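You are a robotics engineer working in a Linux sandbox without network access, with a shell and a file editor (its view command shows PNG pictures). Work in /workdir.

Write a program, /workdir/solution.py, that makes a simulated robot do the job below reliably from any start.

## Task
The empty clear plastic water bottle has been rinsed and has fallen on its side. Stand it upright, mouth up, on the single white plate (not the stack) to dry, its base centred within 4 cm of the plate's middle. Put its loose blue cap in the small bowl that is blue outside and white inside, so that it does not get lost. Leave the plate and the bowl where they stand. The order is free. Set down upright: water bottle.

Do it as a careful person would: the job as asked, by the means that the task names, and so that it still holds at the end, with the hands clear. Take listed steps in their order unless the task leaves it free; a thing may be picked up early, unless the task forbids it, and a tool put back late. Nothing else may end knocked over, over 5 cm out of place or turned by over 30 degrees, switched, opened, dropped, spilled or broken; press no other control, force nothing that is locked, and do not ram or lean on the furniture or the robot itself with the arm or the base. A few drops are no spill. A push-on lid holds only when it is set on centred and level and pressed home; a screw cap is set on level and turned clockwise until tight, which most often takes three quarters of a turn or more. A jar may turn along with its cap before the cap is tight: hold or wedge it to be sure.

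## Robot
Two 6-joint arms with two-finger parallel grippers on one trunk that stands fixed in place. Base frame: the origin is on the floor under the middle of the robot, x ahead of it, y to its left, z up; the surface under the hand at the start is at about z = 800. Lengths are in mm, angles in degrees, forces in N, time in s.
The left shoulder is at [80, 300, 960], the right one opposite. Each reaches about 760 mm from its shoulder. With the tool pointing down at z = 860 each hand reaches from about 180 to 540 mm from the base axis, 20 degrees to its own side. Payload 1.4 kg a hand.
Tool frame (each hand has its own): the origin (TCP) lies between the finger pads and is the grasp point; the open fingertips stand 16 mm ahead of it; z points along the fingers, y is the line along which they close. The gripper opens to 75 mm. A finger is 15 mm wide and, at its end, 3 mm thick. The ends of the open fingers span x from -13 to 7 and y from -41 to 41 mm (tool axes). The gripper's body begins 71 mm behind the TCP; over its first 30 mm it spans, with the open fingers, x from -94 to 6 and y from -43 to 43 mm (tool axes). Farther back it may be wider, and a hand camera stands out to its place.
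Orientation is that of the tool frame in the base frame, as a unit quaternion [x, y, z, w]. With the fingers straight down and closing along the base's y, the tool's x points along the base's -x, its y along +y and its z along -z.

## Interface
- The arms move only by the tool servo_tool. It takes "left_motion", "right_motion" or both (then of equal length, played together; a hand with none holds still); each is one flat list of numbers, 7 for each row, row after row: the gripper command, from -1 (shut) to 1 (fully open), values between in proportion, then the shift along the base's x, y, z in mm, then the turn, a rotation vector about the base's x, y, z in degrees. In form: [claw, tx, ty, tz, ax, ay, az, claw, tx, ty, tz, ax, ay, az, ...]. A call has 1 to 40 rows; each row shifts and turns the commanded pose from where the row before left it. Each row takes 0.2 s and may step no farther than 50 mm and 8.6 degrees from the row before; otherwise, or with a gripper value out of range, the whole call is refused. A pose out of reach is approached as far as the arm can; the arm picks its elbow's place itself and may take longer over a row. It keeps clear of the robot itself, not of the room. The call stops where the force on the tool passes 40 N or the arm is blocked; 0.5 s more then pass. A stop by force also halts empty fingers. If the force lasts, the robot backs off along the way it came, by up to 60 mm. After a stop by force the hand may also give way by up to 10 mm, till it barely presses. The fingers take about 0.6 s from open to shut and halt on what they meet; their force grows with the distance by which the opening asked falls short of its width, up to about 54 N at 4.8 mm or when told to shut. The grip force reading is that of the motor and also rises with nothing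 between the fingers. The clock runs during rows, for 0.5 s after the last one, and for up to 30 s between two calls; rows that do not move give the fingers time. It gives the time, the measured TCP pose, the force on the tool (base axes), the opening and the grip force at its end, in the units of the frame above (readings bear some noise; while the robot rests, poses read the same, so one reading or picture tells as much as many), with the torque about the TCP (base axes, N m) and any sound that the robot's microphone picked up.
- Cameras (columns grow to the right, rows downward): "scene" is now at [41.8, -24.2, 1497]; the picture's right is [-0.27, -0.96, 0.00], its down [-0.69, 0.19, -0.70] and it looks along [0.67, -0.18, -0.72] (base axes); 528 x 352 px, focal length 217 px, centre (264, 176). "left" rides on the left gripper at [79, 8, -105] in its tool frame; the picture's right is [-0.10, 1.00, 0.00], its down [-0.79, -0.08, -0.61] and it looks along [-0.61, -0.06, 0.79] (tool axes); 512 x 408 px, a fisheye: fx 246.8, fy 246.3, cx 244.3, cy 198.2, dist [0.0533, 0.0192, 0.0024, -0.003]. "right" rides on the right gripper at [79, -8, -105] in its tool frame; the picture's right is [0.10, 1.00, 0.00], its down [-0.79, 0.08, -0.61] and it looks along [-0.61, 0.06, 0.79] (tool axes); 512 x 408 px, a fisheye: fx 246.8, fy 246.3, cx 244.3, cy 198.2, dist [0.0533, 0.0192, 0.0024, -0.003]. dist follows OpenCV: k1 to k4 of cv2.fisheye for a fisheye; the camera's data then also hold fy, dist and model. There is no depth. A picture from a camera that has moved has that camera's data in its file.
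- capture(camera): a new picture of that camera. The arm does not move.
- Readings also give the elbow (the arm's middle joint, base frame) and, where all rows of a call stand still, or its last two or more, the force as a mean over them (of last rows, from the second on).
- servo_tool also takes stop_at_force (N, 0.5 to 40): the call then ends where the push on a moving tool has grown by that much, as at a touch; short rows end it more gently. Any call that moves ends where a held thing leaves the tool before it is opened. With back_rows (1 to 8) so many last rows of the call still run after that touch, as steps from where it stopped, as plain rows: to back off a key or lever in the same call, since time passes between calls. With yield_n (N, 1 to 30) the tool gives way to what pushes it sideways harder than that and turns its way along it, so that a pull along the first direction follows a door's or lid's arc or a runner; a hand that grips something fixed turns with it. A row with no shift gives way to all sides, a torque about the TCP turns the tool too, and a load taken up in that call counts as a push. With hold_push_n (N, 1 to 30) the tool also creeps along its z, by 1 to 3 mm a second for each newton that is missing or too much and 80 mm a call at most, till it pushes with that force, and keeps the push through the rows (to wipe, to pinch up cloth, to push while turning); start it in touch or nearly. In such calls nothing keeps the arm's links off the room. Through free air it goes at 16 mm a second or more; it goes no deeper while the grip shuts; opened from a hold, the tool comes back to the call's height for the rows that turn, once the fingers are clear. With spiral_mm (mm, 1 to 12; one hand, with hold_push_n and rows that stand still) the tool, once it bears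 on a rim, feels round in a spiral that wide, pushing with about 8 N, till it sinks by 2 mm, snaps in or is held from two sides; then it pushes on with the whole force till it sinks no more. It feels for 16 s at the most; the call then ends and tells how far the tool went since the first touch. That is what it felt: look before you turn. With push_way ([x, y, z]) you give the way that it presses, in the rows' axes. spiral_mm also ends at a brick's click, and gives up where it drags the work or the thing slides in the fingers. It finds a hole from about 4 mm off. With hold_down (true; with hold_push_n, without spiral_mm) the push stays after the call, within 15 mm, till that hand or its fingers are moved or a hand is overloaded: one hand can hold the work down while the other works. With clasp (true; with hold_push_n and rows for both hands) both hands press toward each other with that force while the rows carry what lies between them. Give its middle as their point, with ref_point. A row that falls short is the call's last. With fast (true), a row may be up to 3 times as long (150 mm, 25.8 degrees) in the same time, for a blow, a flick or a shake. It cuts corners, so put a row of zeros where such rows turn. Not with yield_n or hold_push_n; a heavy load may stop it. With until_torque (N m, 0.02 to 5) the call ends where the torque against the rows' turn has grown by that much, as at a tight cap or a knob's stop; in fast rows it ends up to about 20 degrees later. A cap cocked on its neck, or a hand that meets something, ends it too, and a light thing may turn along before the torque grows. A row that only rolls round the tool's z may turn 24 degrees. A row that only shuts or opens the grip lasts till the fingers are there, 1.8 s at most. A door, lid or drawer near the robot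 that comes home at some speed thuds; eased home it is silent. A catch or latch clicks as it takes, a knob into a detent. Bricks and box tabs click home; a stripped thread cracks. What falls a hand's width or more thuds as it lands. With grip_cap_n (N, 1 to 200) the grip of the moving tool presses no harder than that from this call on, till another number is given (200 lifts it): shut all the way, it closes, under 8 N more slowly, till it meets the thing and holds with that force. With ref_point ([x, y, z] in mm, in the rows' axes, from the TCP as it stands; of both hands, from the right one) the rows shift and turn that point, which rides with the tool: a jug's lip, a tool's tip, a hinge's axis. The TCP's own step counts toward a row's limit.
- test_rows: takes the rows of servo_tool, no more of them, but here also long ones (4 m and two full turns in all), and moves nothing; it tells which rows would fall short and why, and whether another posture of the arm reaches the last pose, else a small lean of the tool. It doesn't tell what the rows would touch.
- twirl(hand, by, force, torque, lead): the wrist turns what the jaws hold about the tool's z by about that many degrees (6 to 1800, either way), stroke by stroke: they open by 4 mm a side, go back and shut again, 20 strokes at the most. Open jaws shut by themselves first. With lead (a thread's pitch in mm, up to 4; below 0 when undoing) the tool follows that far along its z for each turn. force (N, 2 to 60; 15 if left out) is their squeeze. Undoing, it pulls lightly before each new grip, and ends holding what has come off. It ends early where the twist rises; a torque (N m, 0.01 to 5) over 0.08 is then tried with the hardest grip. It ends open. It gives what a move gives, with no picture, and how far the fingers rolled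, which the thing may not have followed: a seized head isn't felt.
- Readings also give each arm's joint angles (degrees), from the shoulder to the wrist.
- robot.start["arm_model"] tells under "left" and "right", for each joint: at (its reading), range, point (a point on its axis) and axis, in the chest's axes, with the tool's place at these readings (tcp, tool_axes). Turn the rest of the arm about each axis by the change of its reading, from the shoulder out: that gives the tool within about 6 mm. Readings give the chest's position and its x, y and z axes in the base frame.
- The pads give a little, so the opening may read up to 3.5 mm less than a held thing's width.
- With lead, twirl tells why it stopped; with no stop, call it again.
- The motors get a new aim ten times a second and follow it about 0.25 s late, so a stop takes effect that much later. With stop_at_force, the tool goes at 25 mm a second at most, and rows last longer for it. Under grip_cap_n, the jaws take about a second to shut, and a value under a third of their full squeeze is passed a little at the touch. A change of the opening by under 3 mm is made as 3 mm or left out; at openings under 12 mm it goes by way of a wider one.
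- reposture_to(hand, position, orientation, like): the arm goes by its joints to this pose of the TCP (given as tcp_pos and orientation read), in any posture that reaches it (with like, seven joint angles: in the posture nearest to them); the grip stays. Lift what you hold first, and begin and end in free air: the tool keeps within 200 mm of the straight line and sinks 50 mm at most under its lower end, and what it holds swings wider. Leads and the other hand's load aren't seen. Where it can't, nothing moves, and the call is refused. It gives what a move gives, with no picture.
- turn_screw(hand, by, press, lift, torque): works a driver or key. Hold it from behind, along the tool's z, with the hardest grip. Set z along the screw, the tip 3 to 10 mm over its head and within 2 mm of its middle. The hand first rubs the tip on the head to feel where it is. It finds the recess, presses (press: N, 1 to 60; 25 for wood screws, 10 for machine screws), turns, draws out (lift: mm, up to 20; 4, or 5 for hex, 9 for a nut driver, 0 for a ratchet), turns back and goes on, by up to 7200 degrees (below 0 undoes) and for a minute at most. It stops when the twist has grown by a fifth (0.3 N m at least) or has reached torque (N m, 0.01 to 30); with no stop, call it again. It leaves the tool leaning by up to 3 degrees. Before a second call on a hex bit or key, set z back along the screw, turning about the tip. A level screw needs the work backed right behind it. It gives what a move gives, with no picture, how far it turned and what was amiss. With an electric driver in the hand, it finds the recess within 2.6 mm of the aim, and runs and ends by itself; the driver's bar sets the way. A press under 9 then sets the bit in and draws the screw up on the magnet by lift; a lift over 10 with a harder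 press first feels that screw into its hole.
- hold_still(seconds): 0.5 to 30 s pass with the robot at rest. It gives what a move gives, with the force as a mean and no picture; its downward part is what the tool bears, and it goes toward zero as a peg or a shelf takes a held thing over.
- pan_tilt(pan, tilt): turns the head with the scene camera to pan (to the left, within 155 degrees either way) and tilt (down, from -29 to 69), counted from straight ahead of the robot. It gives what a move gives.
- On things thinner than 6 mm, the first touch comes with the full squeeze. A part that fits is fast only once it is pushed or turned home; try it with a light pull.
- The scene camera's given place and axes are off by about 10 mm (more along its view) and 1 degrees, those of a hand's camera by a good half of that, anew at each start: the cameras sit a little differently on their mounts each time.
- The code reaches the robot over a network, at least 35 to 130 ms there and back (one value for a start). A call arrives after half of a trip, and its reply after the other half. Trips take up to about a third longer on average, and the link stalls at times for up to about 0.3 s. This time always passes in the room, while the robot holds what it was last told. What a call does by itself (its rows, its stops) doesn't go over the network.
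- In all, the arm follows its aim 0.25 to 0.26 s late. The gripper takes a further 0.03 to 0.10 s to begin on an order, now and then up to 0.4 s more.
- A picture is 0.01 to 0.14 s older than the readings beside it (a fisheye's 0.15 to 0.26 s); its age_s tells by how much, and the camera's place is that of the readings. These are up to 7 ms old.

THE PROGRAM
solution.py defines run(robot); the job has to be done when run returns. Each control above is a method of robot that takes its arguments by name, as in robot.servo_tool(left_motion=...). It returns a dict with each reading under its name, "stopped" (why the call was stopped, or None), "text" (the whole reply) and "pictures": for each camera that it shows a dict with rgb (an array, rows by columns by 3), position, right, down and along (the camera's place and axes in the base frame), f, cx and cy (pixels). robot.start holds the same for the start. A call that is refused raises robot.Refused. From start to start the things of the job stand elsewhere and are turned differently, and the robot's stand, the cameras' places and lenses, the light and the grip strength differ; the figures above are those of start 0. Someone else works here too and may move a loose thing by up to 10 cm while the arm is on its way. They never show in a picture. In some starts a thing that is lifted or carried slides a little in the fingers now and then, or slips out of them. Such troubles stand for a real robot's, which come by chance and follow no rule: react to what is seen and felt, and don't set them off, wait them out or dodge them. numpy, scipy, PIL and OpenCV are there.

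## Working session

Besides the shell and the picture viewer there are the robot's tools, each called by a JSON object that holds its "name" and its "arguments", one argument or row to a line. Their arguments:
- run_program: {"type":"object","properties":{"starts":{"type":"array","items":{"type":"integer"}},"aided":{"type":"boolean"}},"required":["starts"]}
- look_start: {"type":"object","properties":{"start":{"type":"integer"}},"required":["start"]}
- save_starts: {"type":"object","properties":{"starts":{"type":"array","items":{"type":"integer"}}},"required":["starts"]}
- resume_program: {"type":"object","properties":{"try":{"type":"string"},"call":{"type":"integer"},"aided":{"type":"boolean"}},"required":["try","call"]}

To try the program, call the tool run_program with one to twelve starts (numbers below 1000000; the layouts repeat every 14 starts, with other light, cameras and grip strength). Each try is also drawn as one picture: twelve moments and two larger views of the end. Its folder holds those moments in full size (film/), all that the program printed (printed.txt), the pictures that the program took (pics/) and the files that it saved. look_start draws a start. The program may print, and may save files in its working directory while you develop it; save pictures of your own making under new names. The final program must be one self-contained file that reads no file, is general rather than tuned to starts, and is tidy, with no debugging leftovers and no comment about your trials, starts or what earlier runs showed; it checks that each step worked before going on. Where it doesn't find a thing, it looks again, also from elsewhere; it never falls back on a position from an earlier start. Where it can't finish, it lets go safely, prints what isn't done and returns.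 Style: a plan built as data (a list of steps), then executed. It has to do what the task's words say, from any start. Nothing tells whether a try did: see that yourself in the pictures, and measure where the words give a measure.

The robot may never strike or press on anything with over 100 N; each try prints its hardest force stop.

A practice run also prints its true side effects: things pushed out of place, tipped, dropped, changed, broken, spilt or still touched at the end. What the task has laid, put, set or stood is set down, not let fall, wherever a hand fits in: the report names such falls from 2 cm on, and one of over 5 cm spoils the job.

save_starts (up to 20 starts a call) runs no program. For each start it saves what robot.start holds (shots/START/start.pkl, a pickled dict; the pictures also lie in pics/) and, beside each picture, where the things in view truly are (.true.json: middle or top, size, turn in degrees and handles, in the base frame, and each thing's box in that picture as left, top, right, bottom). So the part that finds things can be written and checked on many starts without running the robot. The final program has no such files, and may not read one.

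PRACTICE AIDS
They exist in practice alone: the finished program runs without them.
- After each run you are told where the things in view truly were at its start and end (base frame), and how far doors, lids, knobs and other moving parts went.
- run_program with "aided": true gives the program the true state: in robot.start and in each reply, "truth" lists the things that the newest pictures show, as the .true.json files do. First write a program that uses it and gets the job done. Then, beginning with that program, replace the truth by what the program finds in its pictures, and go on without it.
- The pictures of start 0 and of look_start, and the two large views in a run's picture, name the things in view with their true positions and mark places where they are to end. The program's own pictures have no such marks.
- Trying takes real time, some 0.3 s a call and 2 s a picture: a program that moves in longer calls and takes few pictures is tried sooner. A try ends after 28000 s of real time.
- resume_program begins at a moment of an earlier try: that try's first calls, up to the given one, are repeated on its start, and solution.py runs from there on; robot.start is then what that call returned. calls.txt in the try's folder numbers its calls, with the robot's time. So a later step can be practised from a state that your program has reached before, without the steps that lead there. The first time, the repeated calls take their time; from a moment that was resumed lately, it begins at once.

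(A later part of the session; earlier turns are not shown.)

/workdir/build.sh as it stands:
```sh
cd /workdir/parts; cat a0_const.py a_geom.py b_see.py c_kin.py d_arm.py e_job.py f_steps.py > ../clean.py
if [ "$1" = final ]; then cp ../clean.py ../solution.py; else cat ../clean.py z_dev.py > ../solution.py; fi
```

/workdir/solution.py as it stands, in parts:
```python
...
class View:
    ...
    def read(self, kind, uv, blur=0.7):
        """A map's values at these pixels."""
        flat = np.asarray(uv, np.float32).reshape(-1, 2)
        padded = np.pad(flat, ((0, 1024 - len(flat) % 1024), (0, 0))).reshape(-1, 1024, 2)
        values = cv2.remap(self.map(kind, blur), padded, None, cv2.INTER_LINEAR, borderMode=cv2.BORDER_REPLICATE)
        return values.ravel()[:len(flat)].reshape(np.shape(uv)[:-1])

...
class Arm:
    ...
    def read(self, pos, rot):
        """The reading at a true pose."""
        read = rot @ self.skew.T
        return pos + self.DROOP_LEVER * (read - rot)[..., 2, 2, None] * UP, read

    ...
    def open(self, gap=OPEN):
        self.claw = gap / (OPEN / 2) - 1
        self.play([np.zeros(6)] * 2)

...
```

```bash
cd /workdir && sh build.sh final && wc -l solution.py && python -c "import ast;ast.parse(open('solution.py').read())" && sed -n 1,420p solution.py
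```

```text
1227 solution.py
"""Stand the fallen water bottle on the single plate and put its cap in the blue bowl.

The head camera tells roughly where things are; the hand cameras measure them, and check each result.
Lengths are in mm and angles in degrees, in the base frame unless a tool frame is named.
"""
from collections import namedtuple
from contextlib import suppress
from copy import copy
from functools import partial
from itertools import cycle, product

import cv2
import numpy as np
from scipy.spatial.transform import Rotation

UP = np.array([0.0, 0.0, 1.0])
COUNTER = 800.0
WORK_AREA = ((290, 720), (-620, 430))

# The things. A dish's rim and floor are heights over the counter; an outline gives the radius at several heights.
PLATE_RADIUS, PLATE_WELL, PLATE_RIM, PLATE_FLOOR = 99.3, 55.0, 19.0, 6.0
BOWL_RADIUS, BOWL_RIM, BOWL_FLOOR = 59.2, 57.0, 7.5
BOWL_OUTLINE = ((-BOWL_RIM, 28), (-30, 48), (0, BOWL_RADIUS + 2))
CAP_RADIUS, CAP_HEIGHT = 15.2, 12.2
BOTTLE_RADIUS, NECK_RADIUS = 32.7, 15.4
# Heights along the bottle, from the middle of its label.
BASE, LABEL_BAND, LABEL_LINE, NECK_RING, MOUTH = -89.0, -22.5, 24.6, 111.5, 124.0
BOTTLE_OUTLINE = (*((height, BOTTLE_RADIUS) for height in (BASE, BASE / 2, 0, 50)), (MOUTH, NECK_RADIUS))

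# The hand, in its tool frame; y counts from a finger's inner face.
FINGER_OUTLINE = ((-38, 0, -30), (-6.6, 0, 15.2), (3.8, 0.5, 16.6), (5, 2.5, 15.6), (5, 7.8, -12), (5, 23, -48))
FINGER_HULL = (*FINGER_OUTLINE, (-7, 3, 15), (5, 5, 2), (-22, 4, -8), (5, 15, -30), (-16, 10, -30), (-52, 4, -48),
               (-24, 16, -48), (5, 25, -70), (-28, 20, -70))
HAND_BOXES = (((-94, -45, 6), (-45, 0, 45), (-71, -110, -150)),
              ((55, 100), (-25, 25), (-90, -135)),
              ((-90, 0), (-45, 45), (-195, -240)))
CAMERA = np.array([79.0, 0.0, -105.0])
OPEN, CAP_OPENING, CAP_RELEASE = 75.0, 54.0, 39.0
CAP_GAPS, BOTTLE_GAPS = (9, 35), (54, 68)
CAP_SQUEEZE, BOTTLE_SQUEEZE = 12.0, 8.0


# ---------------------------------------------------------------- geometry

def unit(v):
    v = np.asarray(v, float)
    return v / np.maximum(np.linalg.norm(v, axis=-1, keepdims=True), 1e-9)


def turn(degrees):
    """Rotation matrix of a rotation vector given in degrees."""
    return Rotation.from_rotvec(np.radians(degrees)).as_matrix()


def turn_of(matrix):
    """Rotation vector, in degrees, of a rotation matrix."""
    return np.degrees(Rotation.from_matrix(matrix).as_rotvec())


def heading(degrees):
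    """Level unit vector(s) at that angle from the base's x."""
    a = np.radians(degrees)
    return np.stack([np.cos(a), np.sin(a), np.zeros_like(a)], -1)


def angle_between(a, b):
    return float(np.degrees(np.arccos(np.clip(unit(a) @ unit(b), -1, 1))))


def level_gap(a, b):
    """Distance between two points as seen from above."""
    return float(np.linalg.norm((a - b)[:2]))


def swing_onto(a, b):
    """The smallest rotation that turns the direction a onto b."""
    return turn(unit(np.cross(a, b)) * angle_between(a, b))


def pointing(yaw, lean):
    """Orientation of a tool that points down, leaning towards the heading yaw."""
    return turn(UP * yaw) @ turn([0, -lean, 0]) @ np.diag([-1.0, 1.0, -1.0])


def placed(points, pos, rot):
    """Tool-frame points at many poses: (..., count, 3)."""
    return pos[..., None, :] + points @ np.swapaxes(rot, -1, -2)


def lattice(xs, ys, zs):
    return np.stack(np.meshgrid(xs, ys, zs), -1).reshape(-1, 3)


def circle(centre, axis, radius, count):
    """Points anticlockwise round each axis: (..., 3) gives (..., count, 3)."""
    centre, axis = np.broadcast_arrays(np.asarray(centre, float), unit(axis))
    u = unit(np.cross(axis, np.where(np.abs(axis[..., 2:]) < 0.7, UP, [1.0, 0.0, 0.0])))
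    v = np.cross(axis, u)
    a = np.linspace(0, 2 * np.pi, count, endpoint=False)[:, None]
    return centre[..., None, :] + radius * (np.cos(a) * u[..., None, :] + np.sin(a) * v[..., None, :])


def climb(score, start, spread, rounds=12, count=250):
    """Maximise a vectorised score by the cross-entropy method; gives (best, its score)."""
    rng = np.random.default_rng(0)
    mean = best = np.asarray(start, float)
    cov = np.diag(np.square(np.asarray(spread, float)))
    for _ in range(rounds):
        tries = np.vstack([best, rng.multivariate_normal(mean, cov, count)])
        values = score(tries)
        order = np.argsort(-values)[:count // 8]
        best, top = tries[order[0]], float(values[order[0]])
        steps = tries[order] - mean
        cov = 0.25 * cov + 0.75 * steps.T @ steps / len(steps)
        mean = tries[order].mean(0)
    return best, top


def disc(radius):
    return cv2.getStructuringElement(cv2.MORPH_ELLIPSE, (2 * radius + 1, 2 * radius + 1))


class View:
    """One picture with its camera, and the maps of lightness and blueness made from it."""

    def __init__(self, picture):
        self.rgb = np.asarray(picture["rgb"], np.float32)
        self.pos = np.asarray(picture["position"], float)
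        self.axes = np.column_stack([picture["right"], picture["down"], picture["along"]])
        self.focal = np.array([picture["f"], picture.get("fy", picture["f"])])
        self.centre = np.array([picture["cx"], picture["cy"]])
        self.dist = picture["dist"] if picture.get("model") == "fisheye" else None
        self.maps = {}
        self.hidden = np.zeros(self.rgb.shape[:2], np.uint8)

    def carried(self, pos, rot):
        moved = copy(self)
        moved.pos, moved.axes = pos + rot @ self.pos, rot @ self.axes
        return moved

    def seen_from(self, pos, rot):
        return self.carried(-rot.T @ pos, rot.T)

    def pixels(self, points):
        p = (np.asarray(points, float) - self.pos) @ self.axes
        if self.dist is None:
            return self.centre + self.focal * p[..., :2] / np.maximum(p[..., 2:], 1.0)
        r = np.linalg.norm(p[..., :2], axis=-1, keepdims=True) + 1e-9
        t = np.minimum(np.arctan2(r, p[..., 2:]), 1.5)
        return self.centre + self.focal * p[..., :2] / r * t * np.polyval([*self.dist[::-1], 1], t * t)

    def rays(self, uv):
        flat = (uv - self.centre) / self.focal
        r = np.linalg.norm(flat, axis=-1, keepdims=True) + 1e-9
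        t = np.linspace(0, 1.5, 300)
        t = np.arctan(r) if self.dist is None else np.interp(r, t * np.polyval([*self.dist[::-1], 1], t * t), t)
        return np.concatenate([flat / r * np.sin(t), np.cos(t)], -1) @ self.axes.T

    def hide(self, points):
        """Leave out the part of the picture that the hull of these points covers."""
        cv2.fillConvexPoly(self.hidden, cv2.convexHull(np.round(self.pixels(points)).astype(np.int32)), 1)

    def shows(self, uv):
        rows, cols = self.hidden.shape
        spot = np.clip(uv, 2, [cols - 3, rows - 3])
        shown = (spot == uv).all(-1) & (self.hidden[spot[..., 1].astype(int), spot[..., 0].astype(int)] == 0)
        return shown if self.dist is None else shown & (np.linalg.norm(uv - self.centre, axis=-1) < 275)

    def map(self, kind, blur):
        """'light' and 'blue' are logarithmic, 'tint' is linear blue, 'ink' is 1 within blur pixels of blue print."""
        if (kind, blur) not in self.maps:
            if kind == "ink":
                blue = self.map("blue", 0.7)
                lines = cv2.morphologyEx(blue, cv2.MORPH_TOPHAT, disc(5))
                ink = np.clip(np.maximum((lines - 0.03) / 0.12, (blue - 0.3) / 0.2), 0, 1)
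                made = cv2.GaussianBlur(cv2.dilate(ink, disc(int(blur))), (0, 0), 0.5 + blur / 2)
            elif kind == "tint":
                soft = cv2.GaussianBlur(self.rgb, (0, 0), blur) + 12
                made = (soft[..., 2] - soft[..., 0] * np.median(soft[..., 2] / soft[..., 0])) / np.median(soft)
            else:
                soft = cv2.GaussianBlur(self.rgb, (0, 0), blur) + 12
                made = np.log(soft.mean(2) if kind == "light" else soft[..., 2] / soft[..., 0])
                made -= np.median(made)
            self.maps[kind, blur] = made
        return self.maps[kind, blur]

    def read(self, kind, uv, blur=0.7):
        """A map's values at these pixels."""
        flat = np.asarray(uv, np.float32).reshape(-1, 2)
        padded = np.pad(flat, ((0, 1024 - len(flat) % 1024), (0, 0))).reshape(-1, 1024, 2)
        values = cv2.remap(self.map(kind, blur), padded, None, cv2.INTER_LINEAR, borderMode=cv2.BORDER_REPLICATE)
        return values.ravel()[:len(flat)].reshape(np.shape(uv)[:-1])

    def outline(self, loop):
        """Pixels of a closed curve and the outward normals there."""
        uv = self.pixels(loop)
        along = unit(np.roll(uv, -1, -2) - np.roll(uv, 1, -2))
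        normal = along[..., ::-1] * [1, -1]
        side = ((uv - uv.mean(-2, keepdims=True)) * normal).sum((-1, -2), keepdims=True)
        return uv, normal * np.sign(side)

    def step(self, kind, uv, normal, blur):
        """How much the map falls across these pixels along the normals."""
        reach = (0.6 + blur) * normal
        return self.read(kind, uv - reach, blur) - self.read(kind, uv + reach, blur)


# ---------------------------------------------------------------- finding things

class Found:
    """A round thing: its middle (a dish's: that of its rim; the bottle's: that of its label) and axis."""

    def __init__(self, centre, axis=UP, score=0.0):
        self.centre, self.axis, self.score = np.asarray(centre, float), unit(axis), score

    def at(self, height):
        return self.centre + height * self.axis

    def carried(self, pos, rot):
        return Found(pos + rot @ self.centre, rot @ self.axis, self.score)

    def seen_from(self, pos, rot):
        return self.carried(-rot.T @ pos, rot.T)


def hull(thing, outline):
    """Points round a thing, by its radius at several heights."""
    return np.vstack([circle(thing.at(height), thing.axis, radius, 12) for height, radius in outline])


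def rim_score(view, centre, axis, radius, blur):
    """How well a white dish's rim runs along this circle, from -1 to 1."""
    uv, normal = view.outline(circle(centre, axis, radius, 64))
    light = np.tanh(view.step("light", uv, normal, blur) / 0.2)
    warm = np.tanh(-view.step("blue", uv, normal, blur) / 0.08)
    edge = 0.65 * np.maximum(light, -0.5 * light) + 0.35 * warm
    shown = view.shows(uv)
    return (edge * shown).sum(-1) / np.maximum(shown.sum(-1), 32)


def plate_score(view, centre, axis, blur):
    """The rim, and an even, pale face within it."""
    face = view.pixels(np.concatenate([circle(centre, axis, r, 10) for r in (45, 80)], -2))
    shown = view.shows(face)
    light, blue = view.read("light", face, 1.6), view.read("blue", face, 1.6)
    white = np.quantile(light, 0.7, -1, keepdims=True)
    even = (np.abs(light - white) < 0.2) & (np.abs(blue - np.median(blue, -1, keepdims=True)) < 0.04) & (blue < 0.03)
    even = (even * shown).sum(-1) / np.maximum(shown.sum(-1), 8)
    return rim_score(view, centre, axis, PLATE_RADIUS, blur) + 0.4 * (np.minimum(even / 0.7, 1) - 1)


def bowl_score(view, centre, axis, blur):
    """The rim, and blue on the part of the outer wall that faces the camera."""
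    wall = circle(centre - 12 * axis, axis, BOWL_RADIUS - 3, 16)
    facing = (unit(wall - centre[..., None, :] - 2 * axis[..., None, :]) * unit(view.pos - wall)).sum(-1) > 0.1
    uv = view.pixels(wall)
    facing &= view.shows(uv)
    inside = view.read("blue", view.pixels(circle(centre, axis, 40, 8)), blur)
    blue = np.tanh((view.read("blue", uv, blur) - np.median(inside, -1, keepdims=True)) / 0.3)
    outside = ((blue * facing).sum(-1) + 0.7) / (facing.sum(-1) + 1)
    return rim_score(view, centre, axis, BOWL_RADIUS, blur) + 0.6 * (outside - 1)


def cap_score(view, centre, axis, blur):
    """A blue patch, perhaps with glare on a part of it, that stands out all along the cap's silhouette."""
    loop = circle(centre, axis, CAP_RADIUS, 32)
    near = ((loop - centre[..., None, :]) * (view.pos - loop)).sum(-1, keepdims=True) > 0
    top = axis * np.sign(((view.pos - centre) * axis).sum(-1, keepdims=True)) * CAP_HEIGHT / 2
    uv, normal = view.pixels(loop + np.where(near, -1, 1) * top[..., None, :]), view.outline(loop)[1]
    light = view.step("light", uv, normal, blur)
    edge = np.tanh(view.step("tint", uv, normal, blur) / 0.4 + np.maximum(-light, 0.7 * light))
    core = np.tanh(np.sort(view.read("blue", view.pixels(circle(centre, axis, 10, 8)), blur))[..., 3:].mean(-1) / 0.32)
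    shown = view.shows(uv)
    return (0.15 + 0.85 * (edge * shown).sum(-1) / np.maximum(shown.sum(-1), 20)) * np.maximum(core, 0)


class Barrel:
    """The wall of the bottle in many trial poses, as one camera sees it; angle 0 faces the camera."""

    def __init__(self, view, centre, axis):
        self.view, self.centre, self.axis = view, centre, axis
        sight = view.pos - centre
        self.distance = np.linalg.norm(sight, axis=-1, keepdims=True)
        self.ahead = (sight * axis).sum(-1, keepdims=True)
        front = sight - self.ahead * axis
        self.reach = np.maximum(np.linalg.norm(front, axis=-1, keepdims=True), BOTTLE_RADIUS + 5)
        self.limb = np.arccos(BOTTLE_RADIUS / self.reach)
        self.front = unit(front)
        self.side = np.cross(axis, self.front)

    def points(self, height, angle, radius=BOTTLE_RADIUS):
        height, angle = np.asarray(height, float)[..., None], angle[..., None]
        out = np.cos(angle) * self.front[:, None] + np.sin(angle) * self.side[:, None]
        return self.centre[:, None] + height * self.axis[:, None] + radius * out

    def pixels(self, *place):
        return self.view.pixels(self.points(*place))


def off_counter(centre, axis):
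    """A penalty for poses of the bottle that would sink into the counter or float over it."""
    heights, radii = np.transpose(BOTTLE_OUTLINE)
    lowest = centre[:, 2:] + heights * axis[:, 2:] - radii * np.linalg.norm(axis[:, :2], axis=1, keepdims=True)
    gap = lowest.min(1) - COUNTER
    return 0.001 * np.square(np.minimum(gap, 0) + np.clip(gap - 14, 0, 12))


def rough_bottle_score(view, centre, axis, blur):
    """Blue near the label's borders and the neck's ring, a pale label, and no blue between them."""
    wall = Barrel(view, centre, axis)
    arc = wall.limb * np.linspace(-0.75, 0.75, 5)
    band, line = (view.read("ink", wall.pixels(height, arc), blur).mean(-1) for height in (LABEL_BAND, LABEL_LINE))
    neck = wall.pixels(NECK_RING, arc, NECK_RADIUS)
    ring = np.where(view.shows(neck), view.read("ink", neck, blur + 1), 0.5).mean(-1)
    face = wall.pixels([6, 2, 4, 2, 6], arc)
    pale = (np.clip(0.5 + view.read("light", face) / 0.5, 0, 1)
            * np.clip(1 - view.read("blue", face) / 0.12, 0, 1)).mean(-1)
    clear = np.concatenate([wall.pixels([-45, -60, -50, -60, -45], arc), wall.pixels([45, 60, 70, 60, 45], arc, 22),
                            wall.pixels([112, 130, 138, 130, 112], 1.8 * arc, 30)], 1)
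    clear = 1 - view.read("ink", clear, 1).mean(-1)
    return ((band + 0.1) * (line + 0.3) * (ring + 0.25) * (pale + 0.05) * clear ** 3) ** 0.5 - off_counter(centre, axis)


def bottle_score(view, centre, axis, blur):
    """The label's two blue borders and its sides, and the blue ring on the neck."""
    wall = Barrel(view, centre, axis)
    pixel = wall.distance / view.focal[0]
    gap = (1.2 + 1.4 * blur) * pixel * np.minimum(wall.distance / wall.reach, 2)
    full = np.clip(0.22 / pixel / max(blur, 0.9), 0.07, 0.3)

    def border(height, half, angle, **weights):
        """How much a band stands out, in a mix of maps, from what lies below it and above it, where it shows."""
        uv = np.stack([wall.pixels(height + way * (gap + half), angle) for way in (0, -1, 1)])
        on, below, above = sum(weight * view.read(kind, uv, blur) for kind, weight in weights.items())
        return (np.tanh((on - other) / full) * view.shows(uv[0]) for other in (below, above))

    near, far = wall.limb * np.linspace(-0.85, 0.85, 14), np.pi + (np.pi - wall.limb) * np.linspace(-0.6, 0.6, 6)
    below, above = border(LABEL_BAND, 1.0, near, tint=0.5)
    score = (0.9 * below + 0.5 * np.maximum(above, 0)).mean(-1)
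    below, above = border(LABEL_LINE, 0.0, near, blue=1, light=-1)
    score += (0.4 * below + 0.6 * np.maximum(np.minimum(below, above), 0)).mean(-1)
    for height, way in ((LABEL_BAND, -1), (LABEL_LINE, 1)):
        open_end = np.clip((way * (wall.ahead - height) / wall.reach)[:, 0] / 0.15, 0, 1)
        score += 0.3 * open_end * np.minimum(*border(height, 0.5, far, blue=1)).mean(-1)
    for way in (-1, 1):
        uv = wall.pixels(np.linspace(LABEL_BAND + 4, LABEL_LINE - 3, 6), way * wall.limb)
        normal = unit(uv[:, -1:] - uv[:, :1])[..., ::-1] * [1, -1]
        edge = np.abs(view.step("light", uv, normal, blur)) + 0.5 * np.abs(view.step("blue", uv, normal, blur))
        score += 0.4 * np.tanh(edge / 0.3).mean(-1)
    uv, normal = view.outline(circle(centre + NECK_RING * axis, axis, NECK_RADIUS, 20))
    on, out, within = (view.read("blue", uv + way * (1.5 + 1.4 * blur) * normal, blur) for way in (0, 1, -1))
    ring = 0.7 * np.tanh((on - out) / full) + 0.5 * np.tanh((on - within) / full)
    return (score + (ring * view.shows(uv)).mean(-1)) / 3 - off_counter(centre, axis)


def refine(view, score, guess, shift, lean=0.0, blurs=(3.0, 1.6, 0.7), count=200, rounds=8):
    """Fit a thing near a guess; shift (mm) and lean (degrees) tell how far off that may be."""
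    across = circle([0, 0, 0], guess.axis, 1.0, 4)[:2]
    doubt = np.maximum([*np.broadcast_to(shift, 3), lean, lean], 1e-3)
    best, spread = np.zeros(5), doubt

    def poses(x):
        return guess.centre + x[..., :3], unit(guess.axis + np.radians(x[..., 3:]) @ across)

    for blur in blurs:
        best, _ = climb(lambda x: score(view, *poses(x), blur) - 0.003 * np.square(x / doubt).sum(-1),
                        best, spread, rounds, count)
        spread = np.minimum(doubt, spread * 0.4)
    return Found(*poses(best), float(score(view, *poses(best[None]), blurs[-1])[0]))


def spots(view, height, spacing, near, within, radius=0.0):
    """A grid over the counter at that height, as far as the view would show a thing of that radius there."""
    grid = lattice(*(np.arange(low, high, spacing) for low, high in WORK_AREA), [float(height)])
    if near is not None:
        grid = grid[np.linalg.norm((grid - near)[:, :2], axis=1) < within]
    return grid[view.shows(view.pixels(circle(grid, UP, 0.7 * radius, 6))).sum(-1) >= 2]


def peaks(view, score, centres, axes, blur, count):
    """The best of these poses that lie apart from each other."""
    values = np.concatenate([score(view, centres[i:i + 4000], axes[i:i + 4000], blur)
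                             for i in range(0, len(centres), 4000)] or [[]])
    found = []
    while len(found) < count and np.isfinite(values).any():
        i = np.argmax(values)
        found.append(Found(centres[i], axes[i], values[i]))
        values[(np.linalg.norm(centres - centres[i], axis=1) < 22) & (axes @ axes[i] > 0.9)] = -np.inf
    return found


def fit_round(score, view, guess):
    """A dish or the cap near a guess. The head camera is too far off to tell heights."""
    if view.dist is None:
        return refine(view, score, Found(guess.centre), [5, 5, 1], 0, (0.7,), 150, 6)
    return refine(view, score, Found(guess.centre), [7, 7, 3], 1, (2.5, 1.3, 0.8))


def find_round(score, radius, height, view, near=None, within=0.0):
    """The likeliest places of a dish or the cap at about that height, best first."""
    grid = spots(view, height, 5, near, within, radius)
    rough = peaks(view, score, grid, np.tile(UP, (len(grid), 1)), 1.0 if view.dist is None else 3.0, 4)
    fits = [fit_round(score, view, guess) for guess in rough]
    return sorted((fit for fit in fits if abs(fit.centre[2] - height) < 20), key=lambda fit: -fit.score)


def fit_bottle(view, guess, lean=3):
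    """The bottle near a guess. Its score needs the rough and the fine match alike."""
    slack = int(np.clip(4 * view.focal[0] / np.linalg.norm(guess.centre - view.pos), 1, 6))
    rough = refine(view, rough_bottle_score, guess, 8, lean, (slack, max(slack // 2, 1)), 150, 5)
    fits = [refine(view, bottle_score, start, 5, min(lean, 5), blurs)
            for start, blurs in ((guess, (1 + slack / 3, 1.3, 0.7)), (rough, (1.6, 0.7)))]
    for fit in fits:
        fit.score *= np.clip(rough_bottle_score(view, fit.centre[None], fit.axis[None], 1)[0] / 0.6, 0, 1)
    return max(fits, key=lambda fit: fit.score)


def find_bottle(view, near=None, within=0.0, lying=True):
    """The likeliest poses of the bottle, best first: upright, or lying where blue print is beside something pale."""
    upright = spots(view, COUNTER + PLATE_FLOOR - BASE, 5, near, within)
```

```bash
cd /workdir && sed -n 420,830p solution.py
```

```text
    upright = spots(view, COUNTER + PLATE_FLOOR - BASE, 5, near, within)
    flat = spots(view, COUNTER + BOTTLE_RADIUS + 6, 7, near, within if lying else 0.0)
    round_ = view.pixels(circle(flat + 15 * UP, UP, 24, 16))
    pale = (view.read("light", round_) > 0) & (view.read("blue", round_) < 0.05)
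    flat = flat[(view.read("ink", round_, 2).max(-1) > 0.4) & (pale.sum(-1) >= 3)]
    slopes = np.concatenate([unit(heading(np.arange(0, 360, 7.5)) + slope * UP) for slope in (0.24, 0.02, -0.2)])
    slack = 1 if view.dist is None else 4
    fits = []
    for grid, axes, count in ((upright, UP[None], 2), (flat, slopes, 8)):
        poses = np.repeat(grid, len(axes), 0), np.tile(axes, (len(grid), 1))
        fits += [fit_bottle(view, guess, lean=7) for guess in peaks(view, rough_bottle_score, *poses, slack, count)]
    return sorted(fits, key=lambda fit: -fit.score)


def follow_label(first, bottle, view):
    """Where a held bottle is in a view, by the print that an earlier view showed on it; all in the tool frame.

    Between the fingers it can slide along itself, slide outwards, roll and swing, but hardly move sideways.
    """
    wall = Barrel(first, bottle.centre[None], bottle.axis[None])
    heights, angles = np.meshgrid(np.linspace(LABEL_BAND + 1, LABEL_LINE + 1, 30), np.linspace(-0.65, 0.65, 24))
    label = wall.points(heights.ravel(), wall.limb * angles.ravel())[0]
    pivot = bottle.at(-bottle.centre @ bottle.axis)
    doubt = np.array([14, 2.5, 10, 20, 12, 3])

    def moves(x):
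        rot = turn(x[..., 3:] * [0, 1, 1]) @ turn(x[..., 3:4] * bottle.axis)
        return pivot + x[..., :3] - rot @ pivot, rot

    def pattern(picture, places, blur):
        uv = picture.pixels(places)
        layers = np.stack([picture.read("light", uv, blur) - picture.read("light", uv, 3 * blur),
                           picture.read("blue", uv, blur) - picture.read("blue", uv, 6 * blur)], -2)
        return unit(layers - layers.mean(-1, keepdims=True))

    def match(x, blur, points=label):
        now = pattern(view, placed(points, *moves(x)), blur)
        unlikely = 0.01 * np.square(x / doubt).sum(-1) + 0.03 * np.tanh(np.abs(x[:, 4]) / 3)
        return (now * pattern(first, points, blur)).sum(-1).mean(-1) - unlikely

    along, outwards, roll, swing = range(-18, 40, 3), range(-4, 21, 4), range(-36, 37, 9), range(-18, 25, 6)
    slides = np.array(list(product(along, [0], outwards, roll, swing, [0])))
    likeliest = slides[np.argsort(-match(slides, 5, label[::7]))[[0, 5, 20]]]
    fits = []
    for best in (np.zeros(6), *likeliest):
        for blur, spread, rounds in ((5, 0.25, 5), (2.5, 0.15, 7), (1.2, 0.08, 12)):
            best, score = climb(lambda x: match(x, blur), best, spread * np.minimum(doubt + 3, 15), rounds, 120)
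        fits.append(Found(bottle.centre, bottle.axis, score).carried(*moves(best)))
    return max(fits, key=lambda fit: fit.score)


def finger_edges(gap):
    """Points along the silhouette of both fingers, in the tool frame, and its direction at them."""
    corners = np.array(FINGER_OUTLINE) + [0, gap / 2, 0]
    points, along = [], []
    for a, b, count in zip(corners, corners[1:], (12, 3, 3, 8, 8)):
        points.append(a + (b - a) * (np.arange(count)[:, None] + 0.5) / count)
        along.append(np.tile(unit(b - a), (count, 1)))
    points, along = np.vstack(points), np.vstack(along)
    return np.vstack([points, points * [1, -1, 1]]), np.vstack([along, -along * [1, -1, 1]])


def mount_error(view, gap):
    """How far a hand's camera sits from its given place, from a view (in the tool frame) of its own fingers."""
    points, along = finger_edges(gap)

    def score(shift, blur):
        uv, onward = view.pixels(points - shift[:, None]), view.pixels(points + along - shift[:, None])
        edge = np.tanh(-view.step("light", uv, unit(onward - uv)[..., ::-1] * [1, -1], blur) / 0.3)
        return np.maximum(edge, -0.5 * edge).mean(-1)

    rough, _ = climb(lambda x: score(x, 2.0), np.zeros(3), [6, 6, 7], 8, 400)
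    return climb(lambda x: score(x, 0.7), rough, [1.5, 1.5, 1.5], 7)[0]


def hide_hand(view, gap):
    """Mask the hand's own fingers and body in its camera's view (in the tool frame)."""
    finger = np.array([[-8, -1, 17], [6, 4, 17], [6, -1, 17], [7, 10, -12], [7, 26, -48], [7, 26, -72],
                       [-62, -1, -64], [7, -1, -72]]) + [0, gap / 2, 0]
    for part in (finger[:4], finger[[0, 2, 3, 4, 5, 6, 7]]):
        view.hide(part)
        view.hide(part * [1, -1, 1])
    view.hide([[x, y, z] for x, z in ((7, -60), (-20, -58), (0, -110), (-94, -75)) for y in (-55, 0, 55)])


def room_turn(view, doubt):
    """The small turn of the camera, of about doubt degrees, that makes the room's straight edges plumb and level."""
    grey = np.clip(128 + 80 * view.map("light", 0.7), 0, 255).astype(np.uint8)
    lines = cv2.createLineSegmentDetector(cv2.LSD_REFINE_STD, 1.0, 0.6, 1.0).detect(grey)[0]
    ends = np.zeros((0, 2, 2)) if lines is None else lines.reshape(-1, 2, 2).astype(float)
    length = np.linalg.norm(ends[:, 0] - ends[:, 1], axis=1)
    keep = (length > 14) & view.shows(ends).all(-1) & view.shows(ends.mean(1))
    rays, length = view.rays(ends[keep]), np.minimum(length[keep], 70)
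    plane, middle = unit(np.cross(rays[:, 0], rays[:, 1])), unit(rays.sum(1))
    lever = np.sqrt(np.maximum(1 - middle ** 2, 0.05)) * np.radians(0.5 + 18 / length)[:, None]
    best = np.zeros(3)
    for step, width in ((1.1, 1.4), (0.35, 1.0)):
        turns = best + step * lattice(*[np.arange(-7, 8)] * 3)
        misses = (np.abs(np.einsum("nij,mj->nmi", turn(turns), plane)) / lever).min(-1)
        fit = np.exp(-0.5 * (misses / width) ** 2) @ length / 50 - 0.5 * np.square(turns / doubt).sum(-1)
        best = np.average(turns, 0, np.exp(fit - fit.max()))
    return turn(best)


# ---------------------------------------------------------------- the arms

class Linkage:
    """Closed-form kinematics of one arm. Joints: yaw, shoulder, elbow, pitch, swing, roll (degrees)."""

    LOW = np.array([-100, -40, 26, -79, -79, -110])
    HIGH = np.array([100, 105, 160, 79, 79, 110])

    def __init__(self, model, chest):
        point, axis = np.array(model["point"]) + chest, np.array(model["axis"])
        wrist = point[6] + axis[6] * ((point[5] - point[6]) @ axis[6])
        self.foot = np.array([point[0, 0], point[0, 1], point[1, 2]])
        self.offset = np.linalg.norm(point[1] - self.foot)
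        self.upper, self.fore, self.drop = np.linalg.norm(np.diff([*point[[1, 3, 4]], wrist], axis=0), axis=1)
        self.crook = model["at"][3] - angle_between(point[3] - point[1], point[4] - point[3])
        self.wrist = np.array(model["tool_axes"]) @ (wrist - chest - model["tcp"])

    def joints(self, pos, rot):
        wrist = pos + rot @ self.wrist - self.foot
        yaw = np.degrees(np.arctan2(wrist[..., 1], wrist[..., 0]))
        ahead, side, along = heading(yaw), heading(yaw + 90), rot[..., 2]
        swing = (along * side).sum(-1)
        link = unit(along - swing[..., None] * side)
        end = wrist - self.drop * link
        out, up = (end * ahead).sum(-1) - self.offset, end[..., 2]
        cosine = (out ** 2 + up ** 2 - self.upper ** 2 - self.fore ** 2) / (2 * self.upper * self.fore)
        bend = np.arccos(np.clip(cosine, -1, 1))
        shoulder = np.arctan2(out, up) - np.arctan2(self.fore * np.sin(bend), self.upper + self.fore * np.cos(bend))
        elbow = bend + np.radians(self.crook)
        pitch = np.arctan2((link * ahead).sum(-1), link[..., 2]) % (2 * np.pi) - shoulder - elbow
        level = np.cross(side, link)
        roll = np.arctan2((rot[..., 0] * np.cross(along, level)).sum(-1), (rot[..., 0] * level).sum(-1))
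        return np.stack([yaw, *np.degrees([shoulder, elbow, pitch, np.arcsin(np.clip(swing, -1, 1)), roll])], -1)

    def pose(self, joints):
        ahead, side = heading(joints[..., 0]), heading(joints[..., 0] + 90)
        _, shoulder, elbow, pitch, swing, roll = np.radians(np.moveaxis(joints, -1, 0))[..., None]
        upper, fore, link = (np.sin(a) * ahead + np.cos(a) * UP for a in
                             (shoulder, shoulder + elbow - np.radians(self.crook), shoulder + elbow + pitch))
        along, level = link * np.cos(swing) + side * np.sin(swing), np.cross(side, link)
        across = level * np.cos(roll) + np.cross(along, level) * np.sin(roll)
        rot = np.stack([across, np.cross(along, across), along], -1)
        wrist = self.foot + self.offset * ahead + self.upper * upper + self.fore * fore + self.drop * link
        return wrist - rot @ self.wrist, rot

    def slack(self, pos, rot):
        """Degrees left to the nearest joint's end; below zero where the pose is out of reach."""
        joints = self.joints(pos, rot)
        return np.minimum(joints - self.LOW, self.HIGH - joints).min(-1)


class Setback(Exception):
    """A step did not work, or things are not as they were seen."""


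def hand_points(gap):
    """Points on the outside of a hand, in its tool frame."""
    finger = np.array(FINGER_HULL) + [0, gap / 2, 0]
    return np.vstack([finger, finger * [1, -1, 1], *(lattice(*box) for box in HAND_BOXES)])


class Room:
    """Where the things are believed to be, and how much room that leaves."""

    def __init__(self):
        self.plate = self.bowl = self.cap = self.bottle = None

    def plate_floor(self):
        return np.array([*self.plate.centre[:2], COUNTER + PLATE_FLOOR])

    def clearance(self, points, floor=COUNTER, mind_bottle=True):
        """The least distance of each set of points from the floor, the dishes and the bottle."""
        gaps = [points[..., 2] - floor]
        if self.plate:
            out = np.linalg.norm((points - self.plate.centre)[..., :2], axis=-1)
            face = COUNTER + np.interp(out, (PLATE_WELL, PLATE_RADIUS), (PLATE_FLOOR, PLATE_RIM))
            gaps.append(np.maximum(out - PLATE_RADIUS, points[..., 2] - face))
        if self.bowl:
            out = np.linalg.norm((points - self.bowl.centre)[..., :2], axis=-1)
            above = points[..., 2] - COUNTER - BOWL_RIM
            gaps.append(np.maximum(out - np.interp(above, *np.transpose(BOWL_OUTLINE)), above))
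        if self.bottle and mind_bottle:
            height = np.clip((points - self.bottle.centre) @ self.bottle.axis, BASE + 15, MOUTH - 25)
            gaps.append(np.linalg.norm(points - self.bottle.at(height[..., None]), axis=-1) - BOTTLE_RADIUS)
        return np.min(gaps, 0).min(-1)


class Arm:
    """One arm with its hand and camera. Poses given to it are true ones: it allows for its skew and its play."""

    PLAY = np.array([0.35, 1.0, 0.65, 0.6, 0.55, 0.4])
    DROOP_LEVER = 270.0
    SHARES = np.linspace(0, 1, 241)[:, None]

    def __init__(self, robot, name, room):
        self.robot, self.name, self.room, self.readings = robot, name, room, robot.start
        self.linkage = Linkage(robot.start["arm_model"][name], np.array(robot.start["chest position"]))
        self.aim, self.way = self.linkage.joints(*self.reading()), np.zeros(6)
        self.skew, self.claw, self.load = np.eye(3), 1.0, None
        self.mount = mount_error(View(robot.start["pictures"][name]).seen_from(*self.reading()), self.gap())
        self.looked_from = None

    def reading(self):
        return (np.array(self.readings[f"{self.name}_tcp_pos"]),
                Rotation.from_quat(self.readings[f"{self.name}_orientation"]).as_matrix())

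    def gap(self):
        return self.readings[f"{self.name}_finger_gap"]

    def true(self, pos, rot):
        """The true pose at a reading. Where the fingers point lower than is read, they also hang lower."""
        true = rot @ self.skew
        return pos - self.DROOP_LEVER * (rot - true)[..., 2, 2, None] * UP, true

    def read(self, pos, rot):
        """The reading at a true pose."""
        read = rot @ self.skew.T
        return pos + self.DROOP_LEVER * (read - rot)[..., 2, 2, None] * UP, read

    def pose(self):
        return self.true(*self.reading())

    def joints(self, pos, rot):
        return self.linkage.joints(*self.read(pos, rot))

    def slack(self, pos, rot):
        return self.linkage.slack(*self.read(pos, rot))

    def bearing(self, point):
        """Heading from the shoulder to a point."""
        x, y, _ = point - self.linkage.foot
        return np.degrees(np.arctan2(y, x))

    def points(self):
        """The hand and the bottle that it may hold, in the tool frame."""
        return np.vstack([hand_points(self.gap()), *([hull(self.load, BOTTLE_OUTLINE)] if self.load else [])])

    def facing(self, point, rot, distance):
        """The pose that points at a point from that distance, leaning outwards from rot as far as reach demands."""
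        rots = turn(np.arange(0, 50, 1.5)[:, None] * heading(self.bearing(point) - 90)) @ rot
        positions = point - distance * rots[..., 2]
        best = np.argmax(np.minimum(self.slack(positions, rots), 2))
        return positions[best], rots[best]

    def look(self):
        """A view from the hand's camera. The room's edges in it tell the hand's skew, which goes with its posture."""
        pos, rot = self.reading()
        view = View(self.robot.capture(camera=self.name)["pictures"][self.name]).seen_from(pos, rot)
        view.pos += self.mount
        hide_hand(view, self.gap())
        doubt = 3.5
        if self.looked_from is not None:
            doubt = min(1.2 + np.linalg.norm(turn_of(rot @ self.looked_from.T)) / 40, 3)
        self.skew = rot.T @ room_turn(view.carried(*self.pose()), doubt) @ rot @ self.skew
        self.looked_from = rot
        return view.carried(*self.pose())

    def play(self, rows, **options):
        """Run rows of shifts and turns with the present grip."""
        for first in range(0, len(rows), 40):
            motion = [float(value) for row in rows[first:first + 40] for value in (self.claw, *row)]
            self.readings = self.robot.servo_tool(**{f"{self.name}_motion": motion}, **options)
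            if self.readings["stopped"]:
                self.aim = self.linkage.joints(*self.reading())
                raise Setback(f"the {self.name} arm stopped: {self.readings['stopped']}")

    def open(self, gap=OPEN):
        self.claw = gap / (OPEN / 2) - 1
        self.play([np.zeros(6)] * 2)

    def shut(self, squeeze):
        self.claw = -1
        self.play([np.zeros(6)] * 5, grip_cap_n=squeeze)

    def send(self, aims):
        """Command these joint angles one after the other, and come to rest."""
        aims = np.vstack([self.aim, aims])
        positions, rots = self.linkage.pose(aims)
        rows = []
        for step in np.hstack([np.diff(positions, axis=0), turn_of(rots[1:] @ np.swapaxes(rots[:-1], 1, 2))]):
            parts = int(max(np.linalg.norm(step[:3]) / 48, np.linalg.norm(step[3:]) / 8.4)) + 1
            rows += [step / parts] * parts
        for step in np.diff(aims, axis=0):
            self.way = np.clip(self.way + 2 * step / self.PLAY, -1, 1)
        self.aim = aims[-1]
        self.play(rows + [np.zeros(6)])

    def follow(self, positions, rots, pace, keep_sag):
        """Run along a dense path at about pace mm a row, leading each joint by its play."""
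        spin = np.linalg.norm(turn_of(rots[1:] @ np.swapaxes(rots[:-1], 1, 2)), axis=1)
        effort = np.cumsum(np.maximum(np.linalg.norm(np.diff(positions, axis=0), axis=1), 5.5 * spin))
        time = np.linspace(0, 1, int(1.4 * effort[-1] / pace) + 3)[1:]
        picks = np.minimum(np.searchsorted(effort, (3 - 2 * time) * time ** 2 * effort[-1]) + 1, len(effort))
        now, wanted = self.linkage.joints(*self.reading()), self.joints(positions[picks], rots[picks])
        sag, way, aims = self.aim - now - self.way * self.PLAY / 2, self.way, []
        for before, joints, share in zip([now, *wanted], wanted, time):
            way = np.clip(way + (joints - before) / 0.1, -1, 1)
            aims.append(joints + way * self.PLAY / 2 + sag * (1 if keep_sag else 1 - share))
        self.send(aims)

    def line(self, pos, rot):
        start, start_rot = self.pose()
        return start + self.SHARES * (pos - start), turn(self.SHARES * turn_of(rot @ start_rot.T)) @ start_rot

    def slide(self, pos, rot, pace=15, within=2.0):
        """Go straight to a pose nearby, and correct until the readings agree."""
        for _ in range(3):
            self.follow(*self.line(pos, rot), pace, keep_sag=True)
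            miss = np.linalg.norm(self.pose()[0] - pos)
            if miss < within:
                break
        if miss > 15:
            raise Setback(f"the {self.name} hand is held up")

    def travel(self, pos, rot):
        """Go to a pose along the lowest path that is within reach and keeps clear of things."""
        first, last = self.joints(*self.pose()), self.joints(pos, rot)
        swept = self.true(*self.linkage.pose(first + self.SHARES * (last - first)))
        arch = np.sin(np.pi * self.SHARES).clip(0) ** 0.7 * UP
        paths = [(positions + rise * arch, rots) for rise in (0, 20, 40, 65, 90, 130, 180)
                 for positions, rots in (self.line(pos, rot), swept)]

        def shortfall(path):
            positions, rots = path[0][::6], path[1][::6]
            slack = self.slack(positions, rots)
            room = self.room.clearance(placed(self.points(), positions, rots), COUNTER + 30)
            return max(min(slack[0], slack[-1], 0) - slack.min() - 2, min(room[0], room[-1], 25) - room.min() - 3, 0)

        path = min(paths, key=shortfall)
        fits_there = self.slack(pos, rot) >= -5 and self.room.clearance(placed(self.points(), pos, rot)) >= 5
        if shortfall(path) > 15 or not fits_there:
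            raise Setback(f"the {self.name} arm has no clear way")
        self.follow(*path, 28 if self.claw == -1 else 42, keep_sag=False)

    def touch_down(self, depth):
        """Sink in small steps until the hand lags behind them, then take the push off again."""
        pos, rot = self.linkage.pose(self.aim)
        free, lags = self.aim, 0
        for down in np.arange(4, depth, 4):
            height = self.pose()[0][2]
            self.send([self.linkage.joints(pos - down * UP, rot)])
            free, lags = (free, lags + 1) if height - self.pose()[0][2] < 2 else (self.aim, 0)
            if lags == 2:
                self.send([free])
                return
        raise Setback(f"the {self.name} hand felt nothing under it")

    def lift(self, height):
        pos, rot = self.pose()
        self.slide(*self.facing(pos + height * UP, rot, 0), within=10)

    def back_off(self, distance):
        """Draw the hand back along its fingers."""
        pos, rot = self.pose()
        self.slide(*self.facing(pos, rot, distance), within=10)

    def park(self):
        side = 1 if self.name == "left" else -1
        pos, rot = np.array([330.0, 435.0 * side, 1000.0]), pointing(22 * side, 15)
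        if np.linalg.norm(self.pose()[0] - pos) > 30:
            self.travel(pos, rot)


# ---------------------------------------------------------------- grasps

# A grip on the bottle: how far the fingers slant towards the camera's side, at what height they hold,
# on which side the camera is (1: the base's), and how much less it is liked than the first.
Grip = namedtuple("Grip", "slant height side handicap")
STANDING_GRIPS = [Grip(12, 22, 1, 0), Grip(20, 22, 1, 2), Grip(12, 0, 1, 3), Grip(20, 0, 1, 4)]
TURNING_GRIPS = [Grip(slant, 22 * side, side, abs(slant) / 4 + 2 * (side < 0))
                 for slant in (12, 0, -12) for side in (1, -1)]
# A planned grasp: margin is the least that is left of reach and room, deeper how much farther the fingers may go in.
Grasp = namedtuple("Grasp", "merit margin arm grip inward deeper")


def bottle_grasp_pose(bottle, grip, inward):
    """The tool's pose with the bottle between the fingers, which come in across it along inward."""
    axis = grip.side * bottle.axis
    inward = unit(inward - (inward @ axis)[..., None] * axis)
    cos, sin = np.cos(np.radians(grip.slant)), np.sin(np.radians(grip.slant))
    z, x = cos * inward - sin * axis, -cos * axis - sin * inward
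    return bottle.at(grip.height) - 5 * z, np.stack([x, np.cross(z, x), z], -1)


def standing_pose(held, base, yaw):
    """The tool's pose that stands the held bottle (tool frame) on the point base, the fingers pointing along yaw."""
    rot = swing_onto(held.axis, UP)
    rot = turn((np.asarray(yaw)[..., None] - np.degrees(np.arctan2(rot[1, 2], rot[0, 2]))) * UP) @ rot
    return base - rot @ held.at(BASE), rot


def best_standing_yaw(arm, held):
    """The heading from which the arm can stand the bottle on the plate and withdraw, and the margin that is left."""
    base = arm.room.plate_floor()
    yaws = arm.bearing(base) + np.arange(-180, 180, 5)
    pos, rot = standing_pose(held, base, yaws)
    slack = np.min([arm.slack(pos + shift, rot) for shift in (0, 45 * UP, -70 * rot[..., 2])], 0)
    clear = arm.room.clearance(placed(hand_points(OPEN), pos, rot), mind_bottle=False)
    margin = np.minimum(slack + 4, clear - 2).clip(max=12)
    best = np.argmax(margin - 0.03 * np.abs(arm.joints(pos, rot)[:, 4]))
    return yaws[best], margin[best]


def plan_bottle_grasp(arms, bottle, grips):
    """The grasp that leaves most reach and room. A standing grip must also be fit to stand the bottle up."""
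    sunk = np.clip(hull(bottle, BOTTLE_OUTLINE)[:, 2].min() - COUNTER, -6, 6) * UP
    inwards, grasps = circle([0, 0, 0], bottle.axis, 1.0, 90), []
```

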